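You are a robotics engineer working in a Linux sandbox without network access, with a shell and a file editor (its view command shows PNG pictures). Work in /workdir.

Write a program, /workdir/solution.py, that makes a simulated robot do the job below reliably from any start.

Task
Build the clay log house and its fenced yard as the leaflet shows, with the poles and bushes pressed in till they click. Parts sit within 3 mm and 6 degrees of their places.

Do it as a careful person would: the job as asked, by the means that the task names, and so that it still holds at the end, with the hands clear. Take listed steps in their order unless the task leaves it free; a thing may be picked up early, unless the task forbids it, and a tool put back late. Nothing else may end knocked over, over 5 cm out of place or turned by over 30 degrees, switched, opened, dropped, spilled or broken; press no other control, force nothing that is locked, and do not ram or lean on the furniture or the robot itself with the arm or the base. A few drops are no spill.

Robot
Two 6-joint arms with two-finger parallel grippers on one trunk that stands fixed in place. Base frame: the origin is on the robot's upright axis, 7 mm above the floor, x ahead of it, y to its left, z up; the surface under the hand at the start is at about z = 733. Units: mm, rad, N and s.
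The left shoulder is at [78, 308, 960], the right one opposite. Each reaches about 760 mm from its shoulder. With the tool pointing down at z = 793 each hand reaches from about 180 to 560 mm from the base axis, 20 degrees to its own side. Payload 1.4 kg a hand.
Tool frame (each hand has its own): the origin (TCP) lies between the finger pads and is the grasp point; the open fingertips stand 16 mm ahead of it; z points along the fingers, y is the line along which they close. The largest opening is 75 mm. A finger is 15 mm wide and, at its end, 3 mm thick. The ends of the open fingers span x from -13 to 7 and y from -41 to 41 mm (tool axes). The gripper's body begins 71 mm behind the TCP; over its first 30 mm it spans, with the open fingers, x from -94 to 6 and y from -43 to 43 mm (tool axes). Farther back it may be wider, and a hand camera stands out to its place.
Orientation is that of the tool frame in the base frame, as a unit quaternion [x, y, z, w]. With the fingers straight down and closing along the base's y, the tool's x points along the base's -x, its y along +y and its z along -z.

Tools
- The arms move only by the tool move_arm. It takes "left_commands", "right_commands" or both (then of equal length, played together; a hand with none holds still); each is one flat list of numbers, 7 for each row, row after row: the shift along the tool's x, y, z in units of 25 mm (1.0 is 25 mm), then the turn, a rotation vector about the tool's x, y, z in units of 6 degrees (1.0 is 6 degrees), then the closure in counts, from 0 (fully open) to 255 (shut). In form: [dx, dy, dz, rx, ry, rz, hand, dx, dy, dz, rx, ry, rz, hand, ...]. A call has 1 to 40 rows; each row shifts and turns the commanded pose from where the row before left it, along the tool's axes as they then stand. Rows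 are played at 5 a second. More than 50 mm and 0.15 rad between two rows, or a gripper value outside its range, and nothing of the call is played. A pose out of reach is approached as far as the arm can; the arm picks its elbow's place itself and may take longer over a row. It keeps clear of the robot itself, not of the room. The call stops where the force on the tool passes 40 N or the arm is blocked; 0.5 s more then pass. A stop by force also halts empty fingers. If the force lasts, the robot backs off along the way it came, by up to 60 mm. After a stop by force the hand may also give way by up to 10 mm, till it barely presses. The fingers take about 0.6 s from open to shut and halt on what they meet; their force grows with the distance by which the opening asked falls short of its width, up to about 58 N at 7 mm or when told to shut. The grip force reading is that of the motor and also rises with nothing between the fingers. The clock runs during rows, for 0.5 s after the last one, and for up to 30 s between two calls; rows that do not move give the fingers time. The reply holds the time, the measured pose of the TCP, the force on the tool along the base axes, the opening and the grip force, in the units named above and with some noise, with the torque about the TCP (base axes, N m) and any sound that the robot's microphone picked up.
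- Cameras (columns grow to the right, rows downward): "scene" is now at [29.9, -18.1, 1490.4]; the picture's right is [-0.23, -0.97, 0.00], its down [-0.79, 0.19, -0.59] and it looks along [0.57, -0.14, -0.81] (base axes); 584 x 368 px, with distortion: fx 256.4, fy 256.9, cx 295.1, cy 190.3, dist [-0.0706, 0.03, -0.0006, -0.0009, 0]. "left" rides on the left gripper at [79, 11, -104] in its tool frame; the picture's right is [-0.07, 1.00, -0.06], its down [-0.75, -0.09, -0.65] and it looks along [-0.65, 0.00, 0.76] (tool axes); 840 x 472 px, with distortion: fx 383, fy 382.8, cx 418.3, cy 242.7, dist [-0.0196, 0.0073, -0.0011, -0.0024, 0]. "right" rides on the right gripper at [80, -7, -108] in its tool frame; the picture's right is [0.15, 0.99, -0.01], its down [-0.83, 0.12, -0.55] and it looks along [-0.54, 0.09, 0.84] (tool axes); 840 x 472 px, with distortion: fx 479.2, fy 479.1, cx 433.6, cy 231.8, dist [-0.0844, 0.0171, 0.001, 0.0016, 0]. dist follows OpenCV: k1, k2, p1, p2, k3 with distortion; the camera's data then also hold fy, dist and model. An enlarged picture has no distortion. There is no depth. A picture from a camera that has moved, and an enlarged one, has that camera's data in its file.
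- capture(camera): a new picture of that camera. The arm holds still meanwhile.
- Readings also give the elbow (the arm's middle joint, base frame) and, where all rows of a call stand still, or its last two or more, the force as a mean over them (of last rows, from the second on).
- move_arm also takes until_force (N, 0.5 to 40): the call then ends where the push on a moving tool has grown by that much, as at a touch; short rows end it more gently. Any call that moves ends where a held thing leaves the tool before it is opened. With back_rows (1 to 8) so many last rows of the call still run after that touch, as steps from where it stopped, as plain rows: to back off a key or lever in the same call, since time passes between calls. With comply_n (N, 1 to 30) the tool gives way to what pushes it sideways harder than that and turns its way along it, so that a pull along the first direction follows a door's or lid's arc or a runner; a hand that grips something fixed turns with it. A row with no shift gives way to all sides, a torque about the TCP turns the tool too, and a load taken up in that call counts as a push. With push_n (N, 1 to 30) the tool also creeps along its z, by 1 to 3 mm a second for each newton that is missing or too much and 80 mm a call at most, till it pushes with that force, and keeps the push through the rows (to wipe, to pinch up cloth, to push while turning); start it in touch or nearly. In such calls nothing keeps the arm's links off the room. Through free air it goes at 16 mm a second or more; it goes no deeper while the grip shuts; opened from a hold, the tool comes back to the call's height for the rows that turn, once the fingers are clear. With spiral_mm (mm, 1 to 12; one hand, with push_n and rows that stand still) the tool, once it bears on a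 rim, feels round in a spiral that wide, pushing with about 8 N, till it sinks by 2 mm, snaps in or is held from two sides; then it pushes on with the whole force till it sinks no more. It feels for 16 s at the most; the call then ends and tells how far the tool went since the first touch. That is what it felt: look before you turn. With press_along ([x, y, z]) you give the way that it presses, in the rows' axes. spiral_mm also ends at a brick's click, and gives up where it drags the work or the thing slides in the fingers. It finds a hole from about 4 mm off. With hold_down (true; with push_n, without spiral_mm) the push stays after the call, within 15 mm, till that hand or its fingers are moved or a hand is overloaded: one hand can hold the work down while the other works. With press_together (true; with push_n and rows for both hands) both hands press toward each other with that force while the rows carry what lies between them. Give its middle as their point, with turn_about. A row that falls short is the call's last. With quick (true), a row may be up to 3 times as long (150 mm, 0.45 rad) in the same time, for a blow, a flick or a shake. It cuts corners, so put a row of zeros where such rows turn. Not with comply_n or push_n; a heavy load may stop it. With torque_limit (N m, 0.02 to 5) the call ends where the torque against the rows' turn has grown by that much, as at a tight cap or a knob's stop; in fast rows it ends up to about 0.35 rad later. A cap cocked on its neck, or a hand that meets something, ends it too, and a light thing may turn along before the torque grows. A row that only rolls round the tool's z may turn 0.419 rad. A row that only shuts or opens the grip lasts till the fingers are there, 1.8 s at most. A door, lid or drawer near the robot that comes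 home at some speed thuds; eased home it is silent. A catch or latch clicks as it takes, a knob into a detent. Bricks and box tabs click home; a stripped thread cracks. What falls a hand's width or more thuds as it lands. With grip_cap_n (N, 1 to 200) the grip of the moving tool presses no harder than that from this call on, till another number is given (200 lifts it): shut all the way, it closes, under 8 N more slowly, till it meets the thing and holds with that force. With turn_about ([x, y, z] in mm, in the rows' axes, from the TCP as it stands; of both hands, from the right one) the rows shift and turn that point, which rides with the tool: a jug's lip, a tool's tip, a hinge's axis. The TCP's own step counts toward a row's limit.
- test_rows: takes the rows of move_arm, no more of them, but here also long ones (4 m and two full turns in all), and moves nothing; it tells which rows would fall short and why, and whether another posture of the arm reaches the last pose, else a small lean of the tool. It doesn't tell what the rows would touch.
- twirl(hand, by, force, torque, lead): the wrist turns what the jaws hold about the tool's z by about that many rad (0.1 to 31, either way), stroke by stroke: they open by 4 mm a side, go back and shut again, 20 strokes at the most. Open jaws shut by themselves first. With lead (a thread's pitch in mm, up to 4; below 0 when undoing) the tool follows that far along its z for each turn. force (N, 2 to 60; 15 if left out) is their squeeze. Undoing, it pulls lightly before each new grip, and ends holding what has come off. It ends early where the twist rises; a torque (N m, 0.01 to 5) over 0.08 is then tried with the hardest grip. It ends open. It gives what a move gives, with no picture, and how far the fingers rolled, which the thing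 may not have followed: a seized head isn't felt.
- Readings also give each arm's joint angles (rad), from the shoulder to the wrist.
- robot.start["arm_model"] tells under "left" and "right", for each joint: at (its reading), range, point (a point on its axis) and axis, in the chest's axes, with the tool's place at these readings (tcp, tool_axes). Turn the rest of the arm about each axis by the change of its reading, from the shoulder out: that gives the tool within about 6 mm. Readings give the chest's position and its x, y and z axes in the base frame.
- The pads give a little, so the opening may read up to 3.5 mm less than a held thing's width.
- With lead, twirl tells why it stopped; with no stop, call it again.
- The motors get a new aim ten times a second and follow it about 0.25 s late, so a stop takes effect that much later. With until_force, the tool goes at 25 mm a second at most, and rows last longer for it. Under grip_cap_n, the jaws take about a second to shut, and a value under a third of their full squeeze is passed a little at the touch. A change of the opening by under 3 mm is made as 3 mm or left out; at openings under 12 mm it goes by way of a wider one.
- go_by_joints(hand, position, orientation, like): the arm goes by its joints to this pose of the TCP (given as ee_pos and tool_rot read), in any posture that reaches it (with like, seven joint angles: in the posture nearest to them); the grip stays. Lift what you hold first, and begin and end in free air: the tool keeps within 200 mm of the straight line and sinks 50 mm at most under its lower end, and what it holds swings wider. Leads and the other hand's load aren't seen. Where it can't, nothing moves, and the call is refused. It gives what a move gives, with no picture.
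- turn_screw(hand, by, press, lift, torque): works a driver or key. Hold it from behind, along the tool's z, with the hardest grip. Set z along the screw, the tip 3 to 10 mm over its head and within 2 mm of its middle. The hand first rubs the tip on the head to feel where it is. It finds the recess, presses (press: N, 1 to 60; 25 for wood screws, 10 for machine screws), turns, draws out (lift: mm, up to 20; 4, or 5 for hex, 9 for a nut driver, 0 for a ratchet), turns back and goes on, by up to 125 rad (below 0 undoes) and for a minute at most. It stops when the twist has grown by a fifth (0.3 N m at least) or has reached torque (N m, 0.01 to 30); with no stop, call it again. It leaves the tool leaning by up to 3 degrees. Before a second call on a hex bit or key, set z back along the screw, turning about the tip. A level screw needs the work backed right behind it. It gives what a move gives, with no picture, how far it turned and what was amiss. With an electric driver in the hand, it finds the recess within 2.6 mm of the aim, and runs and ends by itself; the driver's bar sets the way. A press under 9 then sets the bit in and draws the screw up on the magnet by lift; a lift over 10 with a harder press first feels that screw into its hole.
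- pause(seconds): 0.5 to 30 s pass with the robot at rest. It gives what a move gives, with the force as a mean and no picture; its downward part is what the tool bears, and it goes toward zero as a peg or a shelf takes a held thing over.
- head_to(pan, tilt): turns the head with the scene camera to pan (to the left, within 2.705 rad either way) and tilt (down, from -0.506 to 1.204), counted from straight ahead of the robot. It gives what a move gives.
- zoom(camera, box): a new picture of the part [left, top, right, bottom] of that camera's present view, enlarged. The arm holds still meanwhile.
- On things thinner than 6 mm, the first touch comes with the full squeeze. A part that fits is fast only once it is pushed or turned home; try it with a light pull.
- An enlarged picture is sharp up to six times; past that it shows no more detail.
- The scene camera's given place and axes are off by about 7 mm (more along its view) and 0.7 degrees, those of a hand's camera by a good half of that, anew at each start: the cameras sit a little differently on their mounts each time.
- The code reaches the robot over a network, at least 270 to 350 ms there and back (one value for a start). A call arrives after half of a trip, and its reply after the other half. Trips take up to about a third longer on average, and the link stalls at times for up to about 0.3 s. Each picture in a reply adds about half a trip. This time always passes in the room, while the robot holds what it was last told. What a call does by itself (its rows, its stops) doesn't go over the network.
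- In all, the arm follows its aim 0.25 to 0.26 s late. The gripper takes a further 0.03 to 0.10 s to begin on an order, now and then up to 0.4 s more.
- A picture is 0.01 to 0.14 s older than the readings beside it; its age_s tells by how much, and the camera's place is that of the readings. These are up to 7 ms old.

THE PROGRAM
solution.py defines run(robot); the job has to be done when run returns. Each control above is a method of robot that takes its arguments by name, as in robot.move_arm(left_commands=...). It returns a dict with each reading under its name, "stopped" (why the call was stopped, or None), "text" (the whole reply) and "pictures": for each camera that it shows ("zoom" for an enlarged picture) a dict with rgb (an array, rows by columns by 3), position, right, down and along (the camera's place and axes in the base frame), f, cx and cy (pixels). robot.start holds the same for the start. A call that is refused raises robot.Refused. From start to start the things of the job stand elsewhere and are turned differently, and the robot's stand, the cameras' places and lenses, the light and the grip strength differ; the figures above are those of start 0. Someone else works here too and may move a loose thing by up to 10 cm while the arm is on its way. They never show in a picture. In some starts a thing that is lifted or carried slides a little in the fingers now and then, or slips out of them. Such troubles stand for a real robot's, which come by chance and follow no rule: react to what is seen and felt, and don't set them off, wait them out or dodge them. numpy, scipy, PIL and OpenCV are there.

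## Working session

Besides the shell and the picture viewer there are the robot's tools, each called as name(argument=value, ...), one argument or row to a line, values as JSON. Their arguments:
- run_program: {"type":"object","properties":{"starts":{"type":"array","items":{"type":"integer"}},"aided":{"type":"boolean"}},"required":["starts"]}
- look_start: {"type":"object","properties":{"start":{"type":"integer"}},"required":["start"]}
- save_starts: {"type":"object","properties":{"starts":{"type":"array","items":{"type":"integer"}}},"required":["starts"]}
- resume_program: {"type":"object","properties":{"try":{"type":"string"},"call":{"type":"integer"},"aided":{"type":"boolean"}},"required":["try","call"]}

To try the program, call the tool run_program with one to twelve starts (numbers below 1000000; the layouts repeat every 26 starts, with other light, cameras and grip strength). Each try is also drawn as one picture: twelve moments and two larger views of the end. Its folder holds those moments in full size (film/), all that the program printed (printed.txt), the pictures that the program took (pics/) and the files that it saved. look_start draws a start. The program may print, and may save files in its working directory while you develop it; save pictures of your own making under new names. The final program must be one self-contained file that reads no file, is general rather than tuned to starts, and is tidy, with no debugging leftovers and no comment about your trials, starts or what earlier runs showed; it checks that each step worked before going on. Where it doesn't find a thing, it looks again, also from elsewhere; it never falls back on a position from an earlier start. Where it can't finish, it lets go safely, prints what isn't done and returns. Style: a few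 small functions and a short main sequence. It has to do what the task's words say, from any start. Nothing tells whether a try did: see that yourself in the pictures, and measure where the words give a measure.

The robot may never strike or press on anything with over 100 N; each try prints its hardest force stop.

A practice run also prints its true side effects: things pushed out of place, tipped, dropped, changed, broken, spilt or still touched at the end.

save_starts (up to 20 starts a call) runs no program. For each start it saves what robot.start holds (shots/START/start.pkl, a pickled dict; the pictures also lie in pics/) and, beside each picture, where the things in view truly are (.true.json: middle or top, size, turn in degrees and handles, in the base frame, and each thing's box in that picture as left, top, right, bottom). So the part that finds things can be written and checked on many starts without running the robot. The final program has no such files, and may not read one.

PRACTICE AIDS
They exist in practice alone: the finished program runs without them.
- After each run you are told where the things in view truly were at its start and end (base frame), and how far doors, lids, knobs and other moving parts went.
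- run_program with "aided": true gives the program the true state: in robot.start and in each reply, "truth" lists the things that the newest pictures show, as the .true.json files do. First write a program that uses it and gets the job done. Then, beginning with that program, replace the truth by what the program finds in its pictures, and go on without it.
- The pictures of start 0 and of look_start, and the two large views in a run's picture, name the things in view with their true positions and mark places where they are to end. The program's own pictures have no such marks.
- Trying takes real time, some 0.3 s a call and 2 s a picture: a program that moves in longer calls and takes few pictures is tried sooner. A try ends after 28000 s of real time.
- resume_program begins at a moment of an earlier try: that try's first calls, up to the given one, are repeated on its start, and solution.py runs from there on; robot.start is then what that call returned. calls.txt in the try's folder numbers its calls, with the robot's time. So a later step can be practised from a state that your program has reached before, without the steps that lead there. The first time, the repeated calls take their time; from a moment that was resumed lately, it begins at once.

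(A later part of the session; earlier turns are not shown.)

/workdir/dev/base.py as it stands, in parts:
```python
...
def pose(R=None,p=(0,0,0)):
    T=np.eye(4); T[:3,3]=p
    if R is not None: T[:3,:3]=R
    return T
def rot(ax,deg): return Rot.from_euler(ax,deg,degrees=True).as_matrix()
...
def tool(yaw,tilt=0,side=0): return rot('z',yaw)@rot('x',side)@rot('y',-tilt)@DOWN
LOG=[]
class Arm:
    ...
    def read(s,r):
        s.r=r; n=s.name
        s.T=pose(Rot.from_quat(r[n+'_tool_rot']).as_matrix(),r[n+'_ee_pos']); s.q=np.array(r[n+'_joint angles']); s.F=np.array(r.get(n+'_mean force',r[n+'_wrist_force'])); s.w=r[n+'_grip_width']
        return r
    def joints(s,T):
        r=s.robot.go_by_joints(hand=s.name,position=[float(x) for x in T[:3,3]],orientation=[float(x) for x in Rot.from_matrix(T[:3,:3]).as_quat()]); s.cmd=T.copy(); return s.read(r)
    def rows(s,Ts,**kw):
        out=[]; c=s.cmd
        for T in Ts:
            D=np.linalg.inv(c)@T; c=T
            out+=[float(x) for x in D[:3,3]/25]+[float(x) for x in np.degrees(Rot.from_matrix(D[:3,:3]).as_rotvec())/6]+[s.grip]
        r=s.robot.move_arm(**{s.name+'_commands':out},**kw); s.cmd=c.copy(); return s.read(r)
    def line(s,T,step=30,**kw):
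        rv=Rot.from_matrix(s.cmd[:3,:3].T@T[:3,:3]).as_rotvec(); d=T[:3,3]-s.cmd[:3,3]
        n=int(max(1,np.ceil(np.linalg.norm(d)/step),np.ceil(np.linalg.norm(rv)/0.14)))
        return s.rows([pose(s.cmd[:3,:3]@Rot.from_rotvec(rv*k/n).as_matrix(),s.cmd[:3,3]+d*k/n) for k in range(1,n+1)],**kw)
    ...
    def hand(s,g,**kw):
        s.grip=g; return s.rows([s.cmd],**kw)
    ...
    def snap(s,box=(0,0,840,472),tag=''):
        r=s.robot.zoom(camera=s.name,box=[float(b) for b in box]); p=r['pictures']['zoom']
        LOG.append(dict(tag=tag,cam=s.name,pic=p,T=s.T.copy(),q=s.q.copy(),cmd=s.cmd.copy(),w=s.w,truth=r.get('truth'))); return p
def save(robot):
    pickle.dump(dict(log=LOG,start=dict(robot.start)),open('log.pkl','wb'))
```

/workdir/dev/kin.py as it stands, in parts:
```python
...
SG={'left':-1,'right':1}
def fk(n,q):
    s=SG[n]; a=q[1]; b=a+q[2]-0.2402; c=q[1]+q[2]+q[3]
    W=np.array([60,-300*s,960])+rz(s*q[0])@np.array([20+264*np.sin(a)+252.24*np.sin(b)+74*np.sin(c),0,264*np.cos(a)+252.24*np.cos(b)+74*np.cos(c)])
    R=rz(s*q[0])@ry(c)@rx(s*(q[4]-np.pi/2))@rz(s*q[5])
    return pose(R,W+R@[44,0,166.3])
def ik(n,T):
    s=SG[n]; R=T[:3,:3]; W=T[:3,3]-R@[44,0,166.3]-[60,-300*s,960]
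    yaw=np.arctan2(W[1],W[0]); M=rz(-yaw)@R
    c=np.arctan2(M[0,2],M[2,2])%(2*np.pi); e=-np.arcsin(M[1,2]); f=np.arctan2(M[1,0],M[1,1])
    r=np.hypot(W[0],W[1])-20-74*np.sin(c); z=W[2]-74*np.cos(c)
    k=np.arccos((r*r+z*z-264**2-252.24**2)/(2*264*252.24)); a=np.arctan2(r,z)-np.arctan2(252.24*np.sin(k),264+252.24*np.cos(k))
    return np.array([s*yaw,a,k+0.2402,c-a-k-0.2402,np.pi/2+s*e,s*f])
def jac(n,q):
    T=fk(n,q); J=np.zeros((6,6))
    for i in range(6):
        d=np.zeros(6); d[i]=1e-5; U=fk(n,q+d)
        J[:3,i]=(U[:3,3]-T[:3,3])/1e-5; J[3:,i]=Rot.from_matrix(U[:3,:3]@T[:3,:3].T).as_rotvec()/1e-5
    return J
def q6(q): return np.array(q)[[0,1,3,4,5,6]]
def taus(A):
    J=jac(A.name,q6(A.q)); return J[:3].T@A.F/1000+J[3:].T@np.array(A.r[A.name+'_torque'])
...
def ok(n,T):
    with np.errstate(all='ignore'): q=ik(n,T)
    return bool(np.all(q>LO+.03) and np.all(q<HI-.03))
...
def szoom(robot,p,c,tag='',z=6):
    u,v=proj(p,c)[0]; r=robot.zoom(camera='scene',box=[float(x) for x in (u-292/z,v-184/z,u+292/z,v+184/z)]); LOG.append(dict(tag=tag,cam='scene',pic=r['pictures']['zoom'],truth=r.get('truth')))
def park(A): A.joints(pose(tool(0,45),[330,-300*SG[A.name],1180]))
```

run_program(
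  starts=[9,17],
)

```text
start 9: the program crashed; ended at 63 s after 36 calls; force stops 0; side effects: none; picture: runs/014_start9/film.png
truly, at the start (base frame, mm): log house lawn middle [496.0, -29.0, 778.0], turned -110.0 degrees; lower side wall middle [516.0, 382.0, 762.0], turned 72.0 degrees; lower side wall middle [551.0, 116.0, 757.0], turned -27.0 degrees; doorway wall middle [567.0, 351.0, 762.0], turned -107.0 degrees; plain end wall middle [530.0, 235.0, 762.0], turned 72.0 degrees; window wall middle [626.0, 347.0, 757.0], turned 72.0 degrees; window wall middle [585.0, 217.0, 757.0], turned 72.0 degrees; log gable middle [682.0, 329.0, 776.0], turned 72.0 degrees; log gable middle [640.0, 199.0, 776.0], turned 72.0 degrees; plank door middle [401.0, -400.0, 761.0], turned 65.0 degrees; ridge beam middle [215.0, -134.0, 744.0], turned 124.0 degrees; roof half middle [536.0, -259.0, 783.0], turned 81.0 degrees; roof half middle [466.0, -387.0, 783.0], turned 63.0 degrees; long fence middle [481.0, -224.0, 764.0], turned 65.0 degrees; long fence middle [438.0, -320.0, 764.0], turned 65.0 degrees; short fence middle [439.0, -187.0, 764.0], turned 65.0 degrees
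truly, at the end (base frame, mm): log house lawn middle [496.0, -29.0, 778.0], turned -110.0 degrees; lower side wall middle [516.0, 382.0, 762.0], turned 72.0 degrees; lower side wall middle [551.0, 116.0, 757.0], turned -27.0 degrees; doorway wall middle [567.0, 351.0, 762.0], turned -107.0 degrees; plain end wall middle [530.0, 235.0, 762.0], turned 72.0 degrees; window wall middle [626.0, 347.0, 757.0], turned 72.0 degrees; window wall middle [585.0, 217.0, 757.0], turned 72.0 degrees; log gable middle [682.0, 329.0, 776.0], turned 72.0 degrees; log gable middle [640.0, 199.0, 776.0], turned 72.0 degrees; ridge beam middle [215.0, -134.0, 744.0], turned 124.0 degrees; roof half middle [536.0, -259.0, 783.0], turned 81.0 degrees; long fence middle [481.0, -224.0, 764.0], turned 65.0 degrees; long fence middle [438.0, -320.0, 764.0], turned 65.0 degrees; short fence middle [439.0, -187.0, 764.0], turned 65.0 degrees; short fence middle [407.0, -257.0, 764.0], turned -114.0 degrees; corner pole middle [389.0, -166.0, 778.0], turned 35.0 degrees
[0.71 0.67 1.4  1.07 1.57 0.71] [-0.    1.08  2.3  -3.38 -0.   -0.  ]
step50 [2.53 0.27 9.38] [0.68 0.55 0.98] [ -6. -23.  -2.   3.  -7.  -7.] [1.6 3.9 3.9 4.  1.8 2.5] creep [-0.3  0.   0.1]
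step30 [3.38 0.5  6.75] [0.86 0.83 1.73] [ -6. -12. -10.   5.  -5.  -6.] [1.7 4.8 5.1 2.3 2.  3.3] creep [-0.1  0.   0.1]
ramp60 [1.72 0.87 7.17] [0.81 0.47 0.84] [ -4. -14.  -7.   7.  -9.  -9.] [1.6 3.7 5.6 3.  1.3 2.3] creep [0.  0.1 0.2]
ramp40 [1.48 0.59 7.  ] [0.39 0.42 0.93] [ -5. -14.  -6.   6.  -9.  -7.] [0.7 2.4 1.7 3.  1.5 1.8] creep [0.  0.  0.1]
Traceback (most recent call last):
  File "solution.py", line 96, in run
    A.rows([fk(n,q1-s*a*mask) for a in seq]); E.append(A.T[:3,3]-A.cmd[:3,3]); Q.append((q6(A.q)-q1)*1000)
    ~~~~~~^^^^^^^^^^^^^^^^^^^^^^^^^^^^^^^^^^
  File "solution.py", line 26, in rows
    r=s.robot.move_arm(**{s.name+'_commands':out},**kw); s.cmd=c.copy(); return s.read(r)
Refused: row 2 steps farther than a row can; nothing moved

start 17: the program crashed; ended at 64 s after 36 calls; force stops 0; side effects: none; picture: runs/014_start17/film.png
truly, at the start (base frame, mm): log house lawn middle [519.0, 15.0, 769.0], turned -84.0 degrees; lower side wall middle [440.0, -249.0, 753.0], turned 97.0 degrees; lower side wall middle [456.0, -384.0, 753.0], turned 97.0 degrees; doorway wall middle [513.0, -378.0, 753.0], turned -83.0 degrees; plain end wall middle [498.0, -243.0, 753.0], turned -83.0 degrees; window wall middle [555.0, -236.0, 748.0], turned 97.0 degrees; window wall middle [571.0, -371.0, 748.0], turned 97.0 degrees; log gable middle [613.0, -229.0, 767.0], turned 97.0 degrees; log gable middle [629.0, -364.0, 767.0], turned 97.0 degrees; plank door middle [539.0, 192.0, 752.0], turned 78.0 degrees; ridge beam middle [435.0, 280.0, 748.0], turned -85.0 degrees; roof half middle [629.0, 366.0, 775.0], turned 69.0 degrees; roof half middle [603.0, 217.0, 775.0], turned 74.0 degrees; long fence middle [579.0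, 381.0, 755.0], turned 78.0 degrees; long fence middle [557.0, 279.0, 755.0], turned 78.0 degrees; short fence middle [530.0, 409.0, 755.0], turned 78.0 degrees
truly, at the end (base frame, mm): log house lawn middle [519.0, 15.0, 769.0], turned -84.0 degrees; lower side wall middle [440.0, -249.0, 753.0], turned 97.0 degrees; plain end wall middle [498.0, -243.0, 753.0], turned -83.0 degrees; window wall middle [555.0, -236.0, 748.0], turned 97.0 degrees; window wall middle [571.0, -371.0, 748.0], turned 97.0 degrees; log gable middle [613.0, -229.0, 767.0], turned 97.0 degrees; log gable middle [629.0, -364.0, 767.0], turned 97.0 degrees; plank door middle [539.0, 192.0, 752.0], turned 78.0 degrees; ridge beam middle [435.0, 280.0, 748.0], turned -85.0 degrees; roof half middle [629.0, 366.0, 775.0], turned 69.0 degrees; roof half middle [603.0, 217.0, 775.0], turned 74.0 degrees; long fence middle [579.0, 381.0, 755.0], turned 78.0 degrees; long fence middle [557.0, 279.0, 755.0], turned 78.0 degrees; short fence middle [530.0, 409.0, 755.0], turned 78.0 degrees; short fence middle [514.0, 334.0, 755.0], turned 78.0 degrees; corner pole middle [476.0, 418.0, 769.0], turned 102.0 degrees
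[0.71 0.67 1.4  1.07 1.57 0.71] [-0.    1.08  2.3  -3.38 -0.   -0.  ]
step50 [2.1  1.14 8.92] [0.73 0.41 1.03] [ -4. -20.  -5.   5.  -7.  -5.] [1.2 1.8 4.4 2.9 1.6 2. ] creep [-0.8  0.4 -0.2]
step30 [2.4  0.64 6.48] [0.24 0.63 1.94] [ -5. -11.  -8.   5.  -8.  -6.] [1.7 4.8 2.6 3.5 0.7 2.4] creep [-0.2  0.   0. ]
ramp60 [0.7  1.09 7.63] [0.54 0.43 0.7 ] [ -3. -14.  -7.  10. -11.  -7.] [1.3 3.6 6.7 5.  2.1 1.5] creep [-0.1  0.1  0.1]
ramp40 [0.67 0.7  6.72] [0.46 0.46 1.25] [ -4. -14.  -4.   7. -11.  -8.] [1.6 3.1 3.1 2.2 2.9 2.3] creep [0.  0.  0.1]
Traceback (most recent call last):
  File "solution.py", line 96, in run
    A.rows([fk(n,q1-s*a*mask) for a in seq]); E.append(A.T[:3,3]-A.cmd[:3,3]); Q.append((q6(A.q)-q1)*1000)
    ~~~~~~^^^^^^^^^^^^^^^^^^^^^^^^^^^^^^^^^^
  File "solution.py", line 26, in rows
    r=s.robot.move_arm(**{s.name+'_commands':out},**kw); s.cmd=c.copy(); return s.read(r)
Refused: row 2 steps farther than a row can; nothing moved
```

```bash
cd /workdir; cat > dev/e6.py <<'EOF'
def run(robot):
    A=Arm(robot,'right'); rng=np.random.default_rng(0); n='right'
    T=pose(tool(0,0),[340,-20,860]); A.joints(T)
    q=ik(n,T); dq=np.linalg.solve(jac(n,q),[0,0,-1,0,0,0]); s=np.where(dq>=-1e-6,1,-1)
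    W=np.array([0,0,0,1,1,1])
    for name,mask,seq in (('wstep50',W,(.05,.05,0)),('wramp',W,(.04,.04,.03,.02,.01,0)),('wosc',W,(.04,-.035,.03,-.02,.01,0))):
        E=[];Q=[]; q0=q6(A.q)
        for k in range(7):
            q1=np.where(W,q+rng.uniform(-.01,.01,6),q0)
            A.rows([fk(n,q1-s*a*mask) for a in seq]); E.append(A.T[:3,3]-A.cmd[:3,3]); Q.append((q6(A.q)-q1)*1000)
        p=A.T[:3,3].copy(); A.read(robot.pause(seconds=1))
        print(name,np.mean(E,0),np.std(E,0),np.round(np.mean(Q,0)),np.round(np.std(Q,0),1),'creep',A.T[:3,3]-p)
    for j in (0,1,2,3,4):
        q1=q6(A.q); out=[]; q0=q1.copy(); tt=[]
        for k in range(14):
            q1[j]+=.003; A.rows([fk(n,q1)]); out.append(round((q6(A.q)-q0)[j]*1000)); tt.append(round(-taus(A)[j]/[80,80,80,10,10,10][j]*1000))
        print('joint',j,out,tt,np.round((q6(A.q)-q0)*1000))
EOF
cat dev/base.py dev/kin.py dev/e6.py > solution.py
```

```text
(no output)
```

run_program(
  starts=[9],
)

```text
start 9: the program ran to its end; ended at 118 s after 95 calls; force stops 0; side effects: none; picture: runs/015_start9/film.png
truly, at the start (base frame, mm): log house lawn middle [496.0, -29.0, 778.0], turned -110.0 degrees; lower side wall middle [516.0, 382.0, 762.0], turned 72.0 degrees; lower side wall middle [551.0, 116.0, 757.0], turned -27.0 degrees; doorway wall middle [567.0, 351.0, 762.0], turned -107.0 degrees; plain end wall middle [530.0, 235.0, 762.0], turned 72.0 degrees; window wall middle [626.0, 347.0, 757.0], turned 72.0 degrees; window wall middle [585.0, 217.0, 757.0], turned 72.0 degrees; log gable middle [682.0, 329.0, 776.0], turned 72.0 degrees; log gable middle [640.0, 199.0, 776.0], turned 72.0 degrees; plank door middle [401.0, -400.0, 761.0], turned 65.0 degrees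; ridge beam middle [215.0, -134.0, 744.0], turned 124.0 degrees; roof half middle [536.0, -259.0, 783.0], turned 81.0 degrees; roof half middle [466.0, -387.0, 783.0], turned 63.0 degrees; long fence middle [481.0, -224.0, 764.0], turned 65.0 degrees; long fence middle [438.0, -320.0, 764.0], turned 65.0 degrees; short fence middle [439.0, -187.0, 764.0], turned 65.0 degrees
truly, at the end (base frame, mm): log house lawn middle [496.0, -29.0, 778.0], turned -110.0 degrees; lower side wall middle [516.0, 382.0, 762.0], turned 72.0 degrees; lower side wall middle [551.0, 116.0, 757.0], turned -27.0 degrees; doorway wall middle [567.0, 351.0, 762.0], turned -107.0 degrees; plain end wall middle [530.0, 235.0, 762.0], turned 72.0 degrees; window wall middle [626.0, 347.0, 757.0], turned 72.0 degrees; window wall middle [585.0, 217.0, 757.0], turned 72.0 degrees; log gable middle [682.0, 329.0, 776.0], turned 72.0 degrees; log gable middle [640.0, 199.0, 776.0], turned 72.0 degrees; ridge beam middle [215.0, -134.0, 744.0], turned 124.0 degrees; roof half middle [536.0, -259.0, 783.0], turned 81.0 degrees; roof half middle [466.0, -387.0, 783.0], turned 63.0 degrees; long fence middle [481.0, -224.0, 764.0], turned 65.0 degrees; long fence middle [438.0, -320.0, 764.0], turned 65.0 degrees; short fence middle [439.0, -187.0, 764.0], turned 65.0 degrees; short fence middle [407.0, -257.0, 764.0], turned -114.0 degrees
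wstep50 [-2.23  0.54  1.32] [1.02 0.54 0.24] [ 2. -1. -2.  7. -8. -7.] [1.2 1.  1.1 4.7 1.8 1. ] creep [-0.2  0.1  0. ]
wramp [-3.49 -1.08 -0.37] [0.63 0.6  0.3 ] [ 1.  1.  3.  9. -8. -7.] [1.4 1.  1.7 1.7 1.9 1.3] creep [-0.1  0.   0. ]
wosc [-1.35 -1.27 -1.59] [0.71 0.64 0.6 ] [-1.  1.  6. -0.  0.  2.] [0.9 1.  2.7 3.9 1.5 1.1] creep [-0.3  0.1  0. ]
joint 0 [4, 4, 6, 6, 9, 11, 13, 18, 20, 23, 27, 32, 33, 35] [0, 0, 0, 1, 4, 1, 3, -1, 2, 2, -3, 3, 1, 2] [35.  0.  2.  0.  0.  0.]
joint 1 [0, 0, 0, 0, 2, 2, 2, 3, 7, 7, 7, 21, 21, 26] [5, 3, 5, 9, 0, 2, 4, 6, -6, 1, 4, 0, -1, -6] [-3. 26. 10. -2.  0.  0.]
joint 2 [7, 11, 14, 16, 20, 21, 25, 30, 30, 35, 41, 41, 46, 46] [4, -15, 8, 9, -3, 20, 1, 10, 9, -9, 8, 12, -6, 9] [ 0. -2. 46. -7.  0. -2.]
joint 3 [2, 0, 7, 7, 6, 9, 7, 7, 13, 13, 13, 27, 27, 27] [65, 50, -2, 31, 52, 19, 46, 56, 84, 76, 73, -9, 18, 16] [-2.  0.  8. 27.  0.  0.]
joint 4 [0, 4, 2, 2, 6, 11, 11, 11, 21, 21, 21, 21, 32, 32] [38, 2, 6, -2, 7, 7, 2, -6, 10, 18, 15, 9, -5, -1] [-2.  2.  7. -4. 32.  0.]
```

```bash
cd /workdir; cat > dev/e7.py <<'EOF'
def run(robot):
    try: go(robot)
    finally: save(robot)
def go(robot):
    R=Arm(robot,'right'); L=Arm(robot,'left')
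    for A in (R,L): park(A)
    robot.head_to(pan=0,tilt=1.05)
    r=robot.capture(camera='scene'); p=r['pictures']['scene']; th=list(r['truth'])
    R.joints(pose(tool(-30,0),[250,-250,900])); R.snap(); th+=LOG[-1]['truth']; park(R)
    print([(t['name'],t['centre'],t['size'],t['yaw'],t['tilt'],t['foot_top_z']) for t in LOG[-1]['truth'] if t['name'][:4] in ('rose','corn')])
    P=np.array([330,0,1120.]); v=P-p['position']; v/=np.linalg.norm(v)
    for name,depth,tilt,dyaw in (('window',12,0,0),('plain',12,0,0),('doorway',12,0,0),('lower',12,0,0),('log gable',18,0,0),('plank',10,0,0),('long f',16,0,0),('short f',16,0,0),('corner',12,0,None),('rose',16,0,None),('roof',10,20,90)):
        c=[t for t in th if t['name'].startswith(name)]
        if not c: continue
        t=c[0]; A=L if t['centre'][1]>0 else R; n=A.name; X=np.r_[t['centre'][:2],t['foot_top_z'][1]+16-depth]
        yaw=0 if dyaw is None else (t['yaw']+dyaw+90)%180-90
        T=pose(tool(yaw,tilt),X); U=T.copy(); U[2,3]+=50
        if not ok(n,U): print('skip',name); continue
        A.hand(130); A.joints(U); A.line(T,step=12); A.snap(tag='pre '+name); A.hand(255); print(name,A.w,A.r[n+'_gripper_force']); A.line(U,step=10); A.snap(tag='own '+name)
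        V=U.copy(); V[:3,3]+=[-80,0,90]; A.line(V)
        z=np.array([0,SG[n]*1.,0]); z-=v*(v@z); y=-v*SG[n]
        A.joints(pose(np.c_[np.cross(y,z),y,z],P)); szoom(robot,p,P+z*30,'show '+name,5.5); LOG[-1]['T']=A.T
        if name in ('roof','log gable','lower','doorway','window'):
            z2=z*.7-v*.714; y2=-(v*.7+z*.714)*SG[n]; z2/=np.linalg.norm(z2); y2/=np.linalg.norm(y2)
            try: A.joints(pose(np.c_[np.cross(y2,z2),y2,z2],P)); szoom(robot,p,P+z2*30,'under '+name,5.5); LOG[-1]['T']=A.T
            except robot.Refused as e: print(name,e)
        A.joints(V); A.line(U); A.line(T,step=10); A.hand(130); A.line(U)
        if name=='log gable': park(A)
EOF
cat dev/base.py dev/kin.py dev/e7.py > solution.py
```

```text
(no output)
```

run_program(
  starts=[1],
  aided=true,
)

```text
start 1: the program crashed; ended at 19 s after 16 calls; force stops 0; side effects: lh window0 is still touched; picture: runs/016_start1/film.png
truly, at the start (base frame, mm): log house lawn middle [525.0, 14.0, 784.0], turned -92.0 degrees; lower side wall middle [490.0, 249.0, 768.0], turned -84.0 degrees; lower side wall middle [477.0, 384.0, 768.0], turned -84.0 degrees; doorway wall middle [420.0, 370.0, 768.0], turned 95.0 degrees; plain end wall middle [433.0, 243.0, 768.0], turned 96.0 degrees; window wall middle [375.0, 237.0, 763.0], turned -84.0 degrees; window wall middle [361.0, 372.0, 763.0], turned 96.0 degrees; log gable middle [535.0, 390.0, 782.0], turned 96.0 degrees; log gable middle [548.0, 254.0, 782.0], turned 96.0 degrees; plank door middle [540.0, -409.0, 767.0], turned 95.0 degrees; ridge beam middle [460.0, -409.0, 763.0], turned -118.0 degrees; roof half middle [575.0, -225.0, 790.0], turned 86.0 degrees; roof half middle [635.0, -370.0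, 783.0], turned 157.0 degrees; long fence middle [523.0, -217.0, 770.0], turned 95.0 degrees; long fence middle [532.0, -321.0, 770.0], turned 95.0 degrees; short fence middle [467.0, -204.0, 770.0], turned 95.0 degrees
truly, at the end (base frame, mm): log house lawn middle [525.0, 14.0, 784.0], turned -92.0 degrees; lower side wall middle [490.0, 249.0, 768.0], turned -84.0 degrees; lower side wall middle [477.0, 384.0, 768.0], turned -84.0 degrees; doorway wall middle [420.0, 370.0, 768.0], turned 95.0 degrees; plain end wall middle [433.0, 243.0, 768.0], turned 96.0 degrees; window wall middle [299.0, 234.0, 898.0], turned -84.0 degrees; window wall middle [361.0, 372.0, 763.0], turned 96.0 degrees; log gable middle [535.0, 390.0, 782.0], turned 96.0 degrees; log gable middle [548.0, 254.0, 782.0], turned 96.0 degrees; plank door middle [540.0, -409.0, 767.0], turned 95.0 degrees; ridge beam middle [460.0, -409.0, 763.0], turned -118.0 degrees; roof half middle [575.0, -225.0, 790.0], turned 86.0 degrees; roof half middle [635.0, -370.0, 783.0], turned 157.0 degrees; long fence middle [523.0, -217.0, 770.0], turned 95.0 degrees; long fence middle [532.0, -321.0, 770.0], turned 95.0 degrees; short fence middle [467.0, -204.0, 770.0], turned 95.0 degrees
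[]
window 10.0 50.5
Traceback (most recent call last):
  File "solution.py", line 84, in run
    try: go(robot)
         ~~^^^^^^^
  File "solution.py", line 104, in go
    A.joints(pose(np.c_[np.cross(y,z),y,z],P)); szoom(robot,p,P+z*30,'show '+name,5.5); LOG[-1]['T']=A.T
    ~~~~~~~~^^^^^^^^^^^^^^^^^^^^^^^^^^^^^^^^^^
  File "solution.py", line 20, in joints
    r=s.robot.go_by_joints(hand=s.name,position=[float(x) for x in T[:3,3]],orientation=[float(x) for x in Rot.from_matrix(T[:3,:3]).as_quat()]); s.cmd=T.copy(); return s.read(r)
Refused: it found no way there; nothing moved
```

```bash
cd /workdir; python3 - <<'EOF'
s=open('dev/e7.py').read()
s=s.replace("R.snap(); th+=LOG[-1]['truth']; park(R)","robot.head_to(pan=-1.3,tilt=1.0); robot.capture(camera='scene'); robot.capture(camera='left'); robot.capture(camera='right'); R.snap(); th+=LOG[-1]['truth']; park(R); robot.head_to(pan=0,tilt=1.05)")
s=s.replace("z=np.array([0,SG[n]*1.,0]); z-=v*(v@z); y=-v*SG[n]","z=np.array([0,SG[n]*1.,0]); z-=v*(v@z); y=YS*v*SG[n]").replace("y2=-(v*.7+z*.714)*SG[n]","y2=YS*(v*.7+z*.714)*SG[n]").replace("P=np.array([330,0,1120.])","YS=-1; P=np.array([440,0,1120.])")
open('dev/e7.py','w').write(s)
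exec(open('dev/base.py').read()); exec(open('dev/kin.py').read())
P=np.array([440,0,1120.]); v=P-[30,0,1490]; v/=np.linalg.norm(v)
for n in SG:
  for YS in (-1,1):
    z=np.array([0,SG[n]*1.,0]); y=YS*v*SG[n]; T=pose(np.c_[np.cross(y,z),y,z],P); print(n,YS,ok(n,T),ik(n,T))
    z2=z*.7-v*.714; y2=YS*(v*.7+z*.714)*SG[n]; T=pose(np.c_[np.cross(y2,z2),y2,z2],P); print(n,YS,ok(n,T),ik(n,T))
EOF
cat dev/base.py dev/kin.py dev/e7.py > solution.py
```

```text
left -1 True [ 0.32  0.35  1.68 -0.46  0.32  0.73]
left -1 False [0.35  nan  nan  nan 0.57 2.7 ]
left 1 False [ 0.36  0.25  2.1  -0.78  0.36 -2.41]
left 1 False [ 0.4   1.28  0.92  3.66  0.55 -0.51]
right -1 True [ 0.32  0.35  1.68 -0.46  0.32  0.73]
right -1 False [0.35  nan  nan  nan 0.57 2.7 ]
right 1 False [ 0.36  0.25  2.1  -0.78  0.36 -2.41]
right 1 False [ 0.4   1.28  0.92  3.66  0.55 -0.51]<string>:15: RuntimeWarning: invalid value encountered in arccos
```

```bash
cd /workdir; python3 - <<'EOF'
s=open('dev/e7.py').read()
a=s.index("        if name in ('roof'"); b=s.index("        A.joints(V)")
s=s[:a]+"""        F=A.cmd.copy(); A.joints(F@pose(rot('z',-SG[n]*70))); szoom(robot,p,P+z*30,'edge '+name,5.5); LOG[-1]['T']=A.T
        if name in ('plank',): A.joints(F@pose(rot('z',-SG[n]*155))); szoom(robot,p,P+z*30,'edge2 '+name,5.5); LOG[-1]['T']=A.T
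        if name in ('roof','log gable','lower','doorway'):
            best=None
            for pit in range(0,100,10):
                for ro in (-.9,-.6,-.3,0,.3,.6,.9,1.2,1.5):
                    T2=fk(n,np.array([0.15,0.3,2.2,-1.5,0.5,ro])); w=p['position']-T2[:3,3]; w/=np.linalg.norm(w)
                    if best is None or abs(w@T2[:3,0])<best[0]: best=(abs(w@T2[:3,0]),T2)
            try: A.joints(best[1]); szoom(robot,p,(best[1]@[0,0,30,1])[:3],'under '+name,4.5); LOG[-1]['T']=A.T
            except robot.Refused as e: print(name,e)
"""+s[b:]
open('dev/e7.py','w').write(s)
EOF
cat dev/base.py dev/kin.py dev/e7.py > solution.py
```

```text
(no output)
```

run_program(
  starts=[1],
  aided=true,
)

```text
start 1: the program crashed; ended at 70 s after 55 calls; force stops 0; side effects: lh front is still touched; picture: runs/017_start1/film.png
truly, at the start (base frame, mm): log house lawn middle [525.0, 14.0, 784.0], turned -92.0 degrees; lower side wall middle [490.0, 249.0, 768.0], turned -84.0 degrees; lower side wall middle [477.0, 384.0, 768.0], turned -84.0 degrees; doorway wall middle [420.0, 370.0, 768.0], turned 95.0 degrees; plain end wall middle [433.0, 243.0, 768.0], turned 96.0 degrees; window wall middle [375.0, 237.0, 763.0], turned -84.0 degrees; window wall middle [361.0, 372.0, 763.0], turned 96.0 degrees; log gable middle [535.0, 390.0, 782.0], turned 96.0 degrees; log gable middle [548.0, 254.0, 782.0], turned 96.0 degrees; plank door middle [540.0, -409.0, 767.0], turned 95.0 degrees; ridge beam middle [460.0, -409.0, 763.0], turned -118.0 degrees; roof half middle [575.0, -225.0, 790.0], turned 86.0 degrees; roof half middle [635.0, -370.0, 783.0], turned 157.0 degrees; long fence middle [523.0, -217.0, 770.0], turned 95.0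 degrees; long fence middle [532.0, -321.0, 770.0], turned 95.0 degrees; short fence middle [467.0, -204.0, 770.0], turned 95.0 degrees
truly, at the end (base frame, mm): log house lawn middle [525.0, 14.0, 784.0], turned -92.0 degrees; lower side wall middle [490.0, 249.0, 768.0], turned -84.0 degrees; lower side wall middle [477.0, 384.0, 768.0], turned -84.0 degrees; doorway wall middle [346.0, 366.0, 900.0], turned 95.0 degrees; plain end wall middle [433.0, 242.0, 768.0], turned 96.0 degrees; window wall middle [375.0, 235.0, 763.0], turned -84.0 degrees; window wall middle [361.0, 372.0, 763.0], turned 96.0 degrees; log gable middle [534.0, 390.0, 782.0], turned 96.0 degrees; log gable middle [548.0, 254.0, 782.0], turned 96.0 degrees; plank door middle [540.0, -409.0, 767.0], turned 95.0 degrees; ridge beam middle [460.0, -409.0, 763.0], turned -118.0 degrees; roof half middle [575.0, -225.0, 790.0], turned 86.0 degrees; roof half middle [635.0, -370.0, 783.0], turned 157.0 degrees; long fence middle [523.0, -217.0, 770.0], turned 95.0 degrees; long fence middle [532.0, -321.0, 770.0], turned 95.0 degrees; short fence middle [467.0, -204.0, 770.0], turned 95.0 degrees
[('corner pole', [414.0, -211.0, 784.0], [12.0, 12.0, 67.0], 115.0, 0, [751.0, 818.0]), ('corner pole', [419.0, -266.0, 784.0], [12.0, 12.0, 67.0], -177.0, 0, [751.0, 818.0]), ('rose bush', [241.0, -333.0, 755.0], [23.0, 23.0, 29.0], 179.0, 51, [737.0, 774.0]), ('rose bush', [328.0, -172.0, 755.0], [23.0, 23.0, 29.0], 89.0, 51, [737.0, 774.0])]
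window 9.7 50.7
plain 9.7 50.7
doorway 10.0 50.9
Traceback (most recent call last):
  File "solution.py", line 84, in run
    try: go(robot)
         ~~^^^^^^^
  File "solution.py", line 104, in go
    A.joints(pose(np.c_[np.cross(y,z),y,z],P)); szoom(robot,p,P+z*30,'show '+name,5.5); LOG[-1]['T']=A.T
    ~~~~~~~~^^^^^^^^^^^^^^^^^^^^^^^^^^^^^^^^^^
  File "solution.py", line 20, in joints
    r=s.robot.go_by_joints(hand=s.name,position=[float(x) for x in T[:3,3]],orientation=[float(x) for x in Rot.from_matrix(T[:3,:3]).as_quat()]); s.cmd=T.copy(); return s.read(r)
Refused: it found no way there; nothing moved
```

```bash
cd /workdir && ls . dev tools runs && cat dev/base.py dev/kin.py dev/e7.py
```

```text
.:
dev
pics
runs
shots
solution.py
start0
tools
v

dev:
an5.py
base.py
cal.pkl
cal0.py
e1.py
e2.py
e3.py
e4.py
e5.py
e6.py
e7.py
kin.py
reg0.py

runs:
002_start1
003_start1
004_start12
006_start12
007_start0
008_start0
009_start0
010_start0
011_start10
011_start11
011_start3
011_start4
012_start17
012_start19
012_start9
013_start9
014_start17
014_start9
015_start9
016_start1
017_start1

tools:
geo.py
mont.py
truth.py
import numpy as np, time, pickle, json
from scipy.spatial.transform import Rotation as Rot
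np.set_printoptions(precision=2, suppress=True, linewidth=200)
def pose(R=None,p=(0,0,0)):
    T=np.eye(4); T[:3,3]=p
    if R is not None: T[:3,:3]=R
    return T
def rot(ax,deg): return Rot.from_euler(ax,deg,degrees=True).as_matrix()
DOWN=np.diag([-1.,1,-1])
def tool(yaw,tilt=0,side=0): return rot('z',yaw)@rot('x',side)@rot('y',-tilt)@DOWN
LOG=[]
class Arm:
    def __init__(s,robot,name):
        s.robot,s.name=robot,name; s.grip=0; s.read(robot.start); s.cmd=s.T.copy()
    def read(s,r):
        s.r=r; n=s.name
        s.T=pose(Rot.from_quat(r[n+'_tool_rot']).as_matrix(),r[n+'_ee_pos']); s.q=np.array(r[n+'_joint angles']); s.F=np.array(r.get(n+'_mean force',r[n+'_wrist_force'])); s.w=r[n+'_grip_width']
        return r
    def joints(s,T):
        r=s.robot.go_by_joints(hand=s.name,position=[float(x) for x in T[:3,3]],orientation=[float(x) for x in Rot.from_matrix(T[:3,:3]).as_quat()]); s.cmd=T.copy(); return s.read(r)
    def rows(s,Ts,**kw):
        out=[]; c=s.cmd
        for T in Ts:
            D=np.linalg.inv(c)@T; c=T
            out+=[float(x) for x in D[:3,3]/25]+[float(x) for x in np.degrees(Rot.from_matrix(D[:3,:3]).as_rotvec())/6]+[s.grip]
        r=s.robot.move_arm(**{s.name+'_commands':out},**kw); s.cmd=c.copy(); return s.read(r)
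    def line(s,T,step=30,**kw):
        rv=Rot.from_matrix(s.cmd[:3,:3].T@T[:3,:3]).as_rotvec(); d=T[:3,3]-s.cmd[:3,3]
        n=int(max(1,np.ceil(np.linalg.norm(d)/step),np.ceil(np.linalg.norm(rv)/0.14)))
        return s.rows([pose(s.cmd[:3,:3]@Rot.from_rotvec(rv*k/n).as_matrix(),s.cmd[:3,3]+d*k/n) for k in range(1,n+1)],**kw)
    def by(s,d,**kw):
        T=s.cmd.copy(); T[:3,3]+=d; return s.line(T,**kw)
    def hand(s,g,**kw):
        s.grip=g; return s.rows([s.cmd],**kw)
    def show(s,tag):
        print(tag,s.r['time_s'],s.T[:3,3],'err',s.T[:3,3]-s.cmd[:3,3],np.degrees(Rot.from_matrix(s.T[:3,:3]@s.cmd[:3,:3].T).as_rotvec()),'F',s.F,'w',s.w,s.r['stopped'] or '')
    def snap(s,box=(0,0,840,472),tag=''):
        r=s.robot.zoom(camera=s.name,box=[float(b) for b in box]); p=r['pictures']['zoom']
        LOG.append(dict(tag=tag,cam=s.name,pic=p,T=s.T.copy(),q=s.q.copy(),cmd=s.cmd.copy(),w=s.w,truth=r.get('truth'))); return p
def save(robot):
    pickle.dump(dict(log=LOG,start=dict(robot.start)),open('log.pkl','wb'))
def rx(a): c,s=np.cos(a),np.sin(a); return np.array([[1,0,0],[0,c,-s],[0,s,c]])
def ry(a): c,s=np.cos(a),np.sin(a); return np.array([[c,0,s],[0,1,0],[-s,0,c]])
def rz(a): c,s=np.cos(a),np.sin(a); return np.array([[c,-s,0],[s,c,0],[0,0,1]])
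SG={'left':-1,'right':1}
def fk(n,q):
    s=SG[n]; a=q[1]; b=a+q[2]-0.2402; c=q[1]+q[2]+q[3]
    W=np.array([60,-300*s,960])+rz(s*q[0])@np.array([20+264*np.sin(a)+252.24*np.sin(b)+74*np.sin(c),0,264*np.cos(a)+252.24*np.cos(b)+74*np.cos(c)])
    R=rz(s*q[0])@ry(c)@rx(s*(q[4]-np.pi/2))@rz(s*q[5])
    return pose(R,W+R@[44,0,166.3])
def ik(n,T):
    s=SG[n]; R=T[:3,:3]; W=T[:3,3]-R@[44,0,166.3]-[60,-300*s,960]
    yaw=np.arctan2(W[1],W[0]); M=rz(-yaw)@R
    c=np.arctan2(M[0,2],M[2,2])%(2*np.pi); e=-np.arcsin(M[1,2]); f=np.arctan2(M[1,0],M[1,1])
    r=np.hypot(W[0],W[1])-20-74*np.sin(c); z=W[2]-74*np.cos(c)
    k=np.arccos((r*r+z*z-264**2-252.24**2)/(2*264*252.24)); a=np.arctan2(r,z)-np.arctan2(252.24*np.sin(k),264+252.24*np.cos(k))
    return np.array([s*yaw,a,k+0.2402,c-a-k-0.2402,np.pi/2+s*e,s*f])
def jac(n,q):
    T=fk(n,q); J=np.zeros((6,6))
    for i in range(6):
        d=np.zeros(6); d[i]=1e-5; U=fk(n,q+d)
        J[:3,i]=(U[:3,3]-T[:3,3])/1e-5; J[3:,i]=Rot.from_matrix(U[:3,:3]@T[:3,:3].T).as_rotvec()/1e-5
    return J
def q6(q): return np.array(q)[[0,1,3,4,5,6]]
def taus(A):
    J=jac(A.name,q6(A.q)); return J[:3].T@A.F/1000+J[3:].T@np.array(A.r[A.name+'_torque'])
LO=np.array([-2.58,-1.53,0.3,-1.53,0.04,-2.05]); HI=np.array([3.0,2.05,3.05,1.53,3.1,2.05])
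def ok(n,T):
    with np.errstate(all='ignore'): q=ik(n,T)
    return bool(np.all(q>LO+.03) and np.all(q<HI-.03))
def mount(robot,n):
    r=robot.start; p=r['pictures'][n]
    return np.linalg.inv(pose(Rot.from_quat(r[n+'_tool_rot']).as_matrix(),r[n+'_ee_pos']))@pose(np.c_[p['right'],p['down'],p['along']],p['position'])
def aim(M,R,target,dist,up=0.2):
    d=M[:3,:3]@[0,-up,1]; d/=np.linalg.norm(d)
    return pose(R,np.array(target)-R@(M[:3,3]+dist*d))
def proj(p,X):
    d=np.atleast_2d(X)-p['position']; z=d@p['along']
    return np.c_[p['cx']+p['f']*(d@p['right'])/z,p['cy']+p['f']*(d@p['down'])/z]
def szoom(robot,p,c,tag='',z=6):
    u,v=proj(p,c)[0]; r=robot.zoom(camera='scene',box=[float(x) for x in (u-292/z,v-184/z,u+292/z,v+184/z)]); LOG.append(dict(tag=tag,cam='scene',pic=r['pictures']['zoom'],truth=r.get('truth')))
def park(A): A.joints(pose(tool(0,45),[330,-300*SG[A.name],1180]))
def run(robot):
    try: go(robot)
    finally: save(robot)
def go(robot):
    R=Arm(robot,'right'); L=Arm(robot,'left')
    for A in (R,L): park(A)
    robot.head_to(pan=0,tilt=1.05)
    r=robot.capture(camera='scene'); p=r['pictures']['scene']; th=list(r['truth'])
    R.joints(pose(tool(-30,0),[250,-250,900])); robot.head_to(pan=-1.3,tilt=1.0); robot.capture(camera='scene'); robot.capture(camera='left'); robot.capture(camera='right'); R.snap(); th+=LOG[-1]['truth']; park(R); robot.head_to(pan=0,tilt=1.05)
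    print([(t['name'],t['centre'],t['size'],t['yaw'],t['tilt'],t['foot_top_z']) for t in LOG[-1]['truth'] if t['name'][:4] in ('rose','corn')])
    YS=-1; P=np.array([440,0,1120.]); v=P-p['position']; v/=np.linalg.norm(v)
    for name,depth,tilt,dyaw in (('window',12,0,0),('plain',12,0,0),('doorway',12,0,0),('lower',12,0,0),('log gable',18,0,0),('plank',10,0,0),('long f',16,0,0),('short f',16,0,0),('corner',12,0,None),('rose',16,0,None),('roof',10,20,90)):
        c=[t for t in th if t['name'].startswith(name)]
        if not c: continue
        t=c[0]; A=L if t['centre'][1]>0 else R; n=A.name; X=np.r_[t['centre'][:2],t['foot_top_z'][1]+16-depth]
        yaw=0 if dyaw is None else (t['yaw']+dyaw+90)%180-90
        T=pose(tool(yaw,tilt),X); U=T.copy(); U[2,3]+=50
        if not ok(n,U): print('skip',name); continue
        A.hand(130); A.joints(U); A.line(T,step=12); A.snap(tag='pre '+name); A.hand(255); print(name,A.w,A.r[n+'_gripper_force']); A.line(U,step=10); A.snap(tag='own '+name)
        V=U.copy(); V[:3,3]+=[-80,0,90]; A.line(V)
        z=np.array([0,SG[n]*1.,0]); z-=v*(v@z); y=YS*v*SG[n]
        A.joints(pose(np.c_[np.cross(y,z),y,z],P)); szoom(robot,p,P+z*30,'show '+name,5.5); LOG[-1]['T']=A.T
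        F=A.cmd.copy(); A.joints(F@pose(rot('z',-SG[n]*70))); szoom(robot,p,P+z*30,'edge '+name,5.5); LOG[-1]['T']=A.T
        if name in ('plank',): A.joints(F@pose(rot('z',-SG[n]*155))); szoom(robot,p,P+z*30,'edge2 '+name,5.5); LOG[-1]['T']=A.T
        if name in ('roof','log gable','lower','doorway'):
            best=None
            for pit in range(0,100,10):
                for ro in (-.9,-.6,-.3,0,.3,.6,.9,1.2,1.5):
                    T2=fk(n,np.array([0.15,0.3,2.2,-1.5,0.5,ro])); w=p['position']-T2[:3,3]; w/=np.linalg.norm(w)
                    if best is None or abs(w@T2[:3,0])<best[0]: best=(abs(w@T2[:3,0]),T2)
            try: A.joints(best[1]); szoom(robot,p,(best[1]@[0,0,30,1])[:3],'under '+name,4.5); LOG[-1]['T']=A.T
            except robot.Refused as e: print(name,e)
        A.joints(V); A.line(U); A.line(T,step=10); A.hand(130); A.line(U)
        if name=='log gable': park(A)
```

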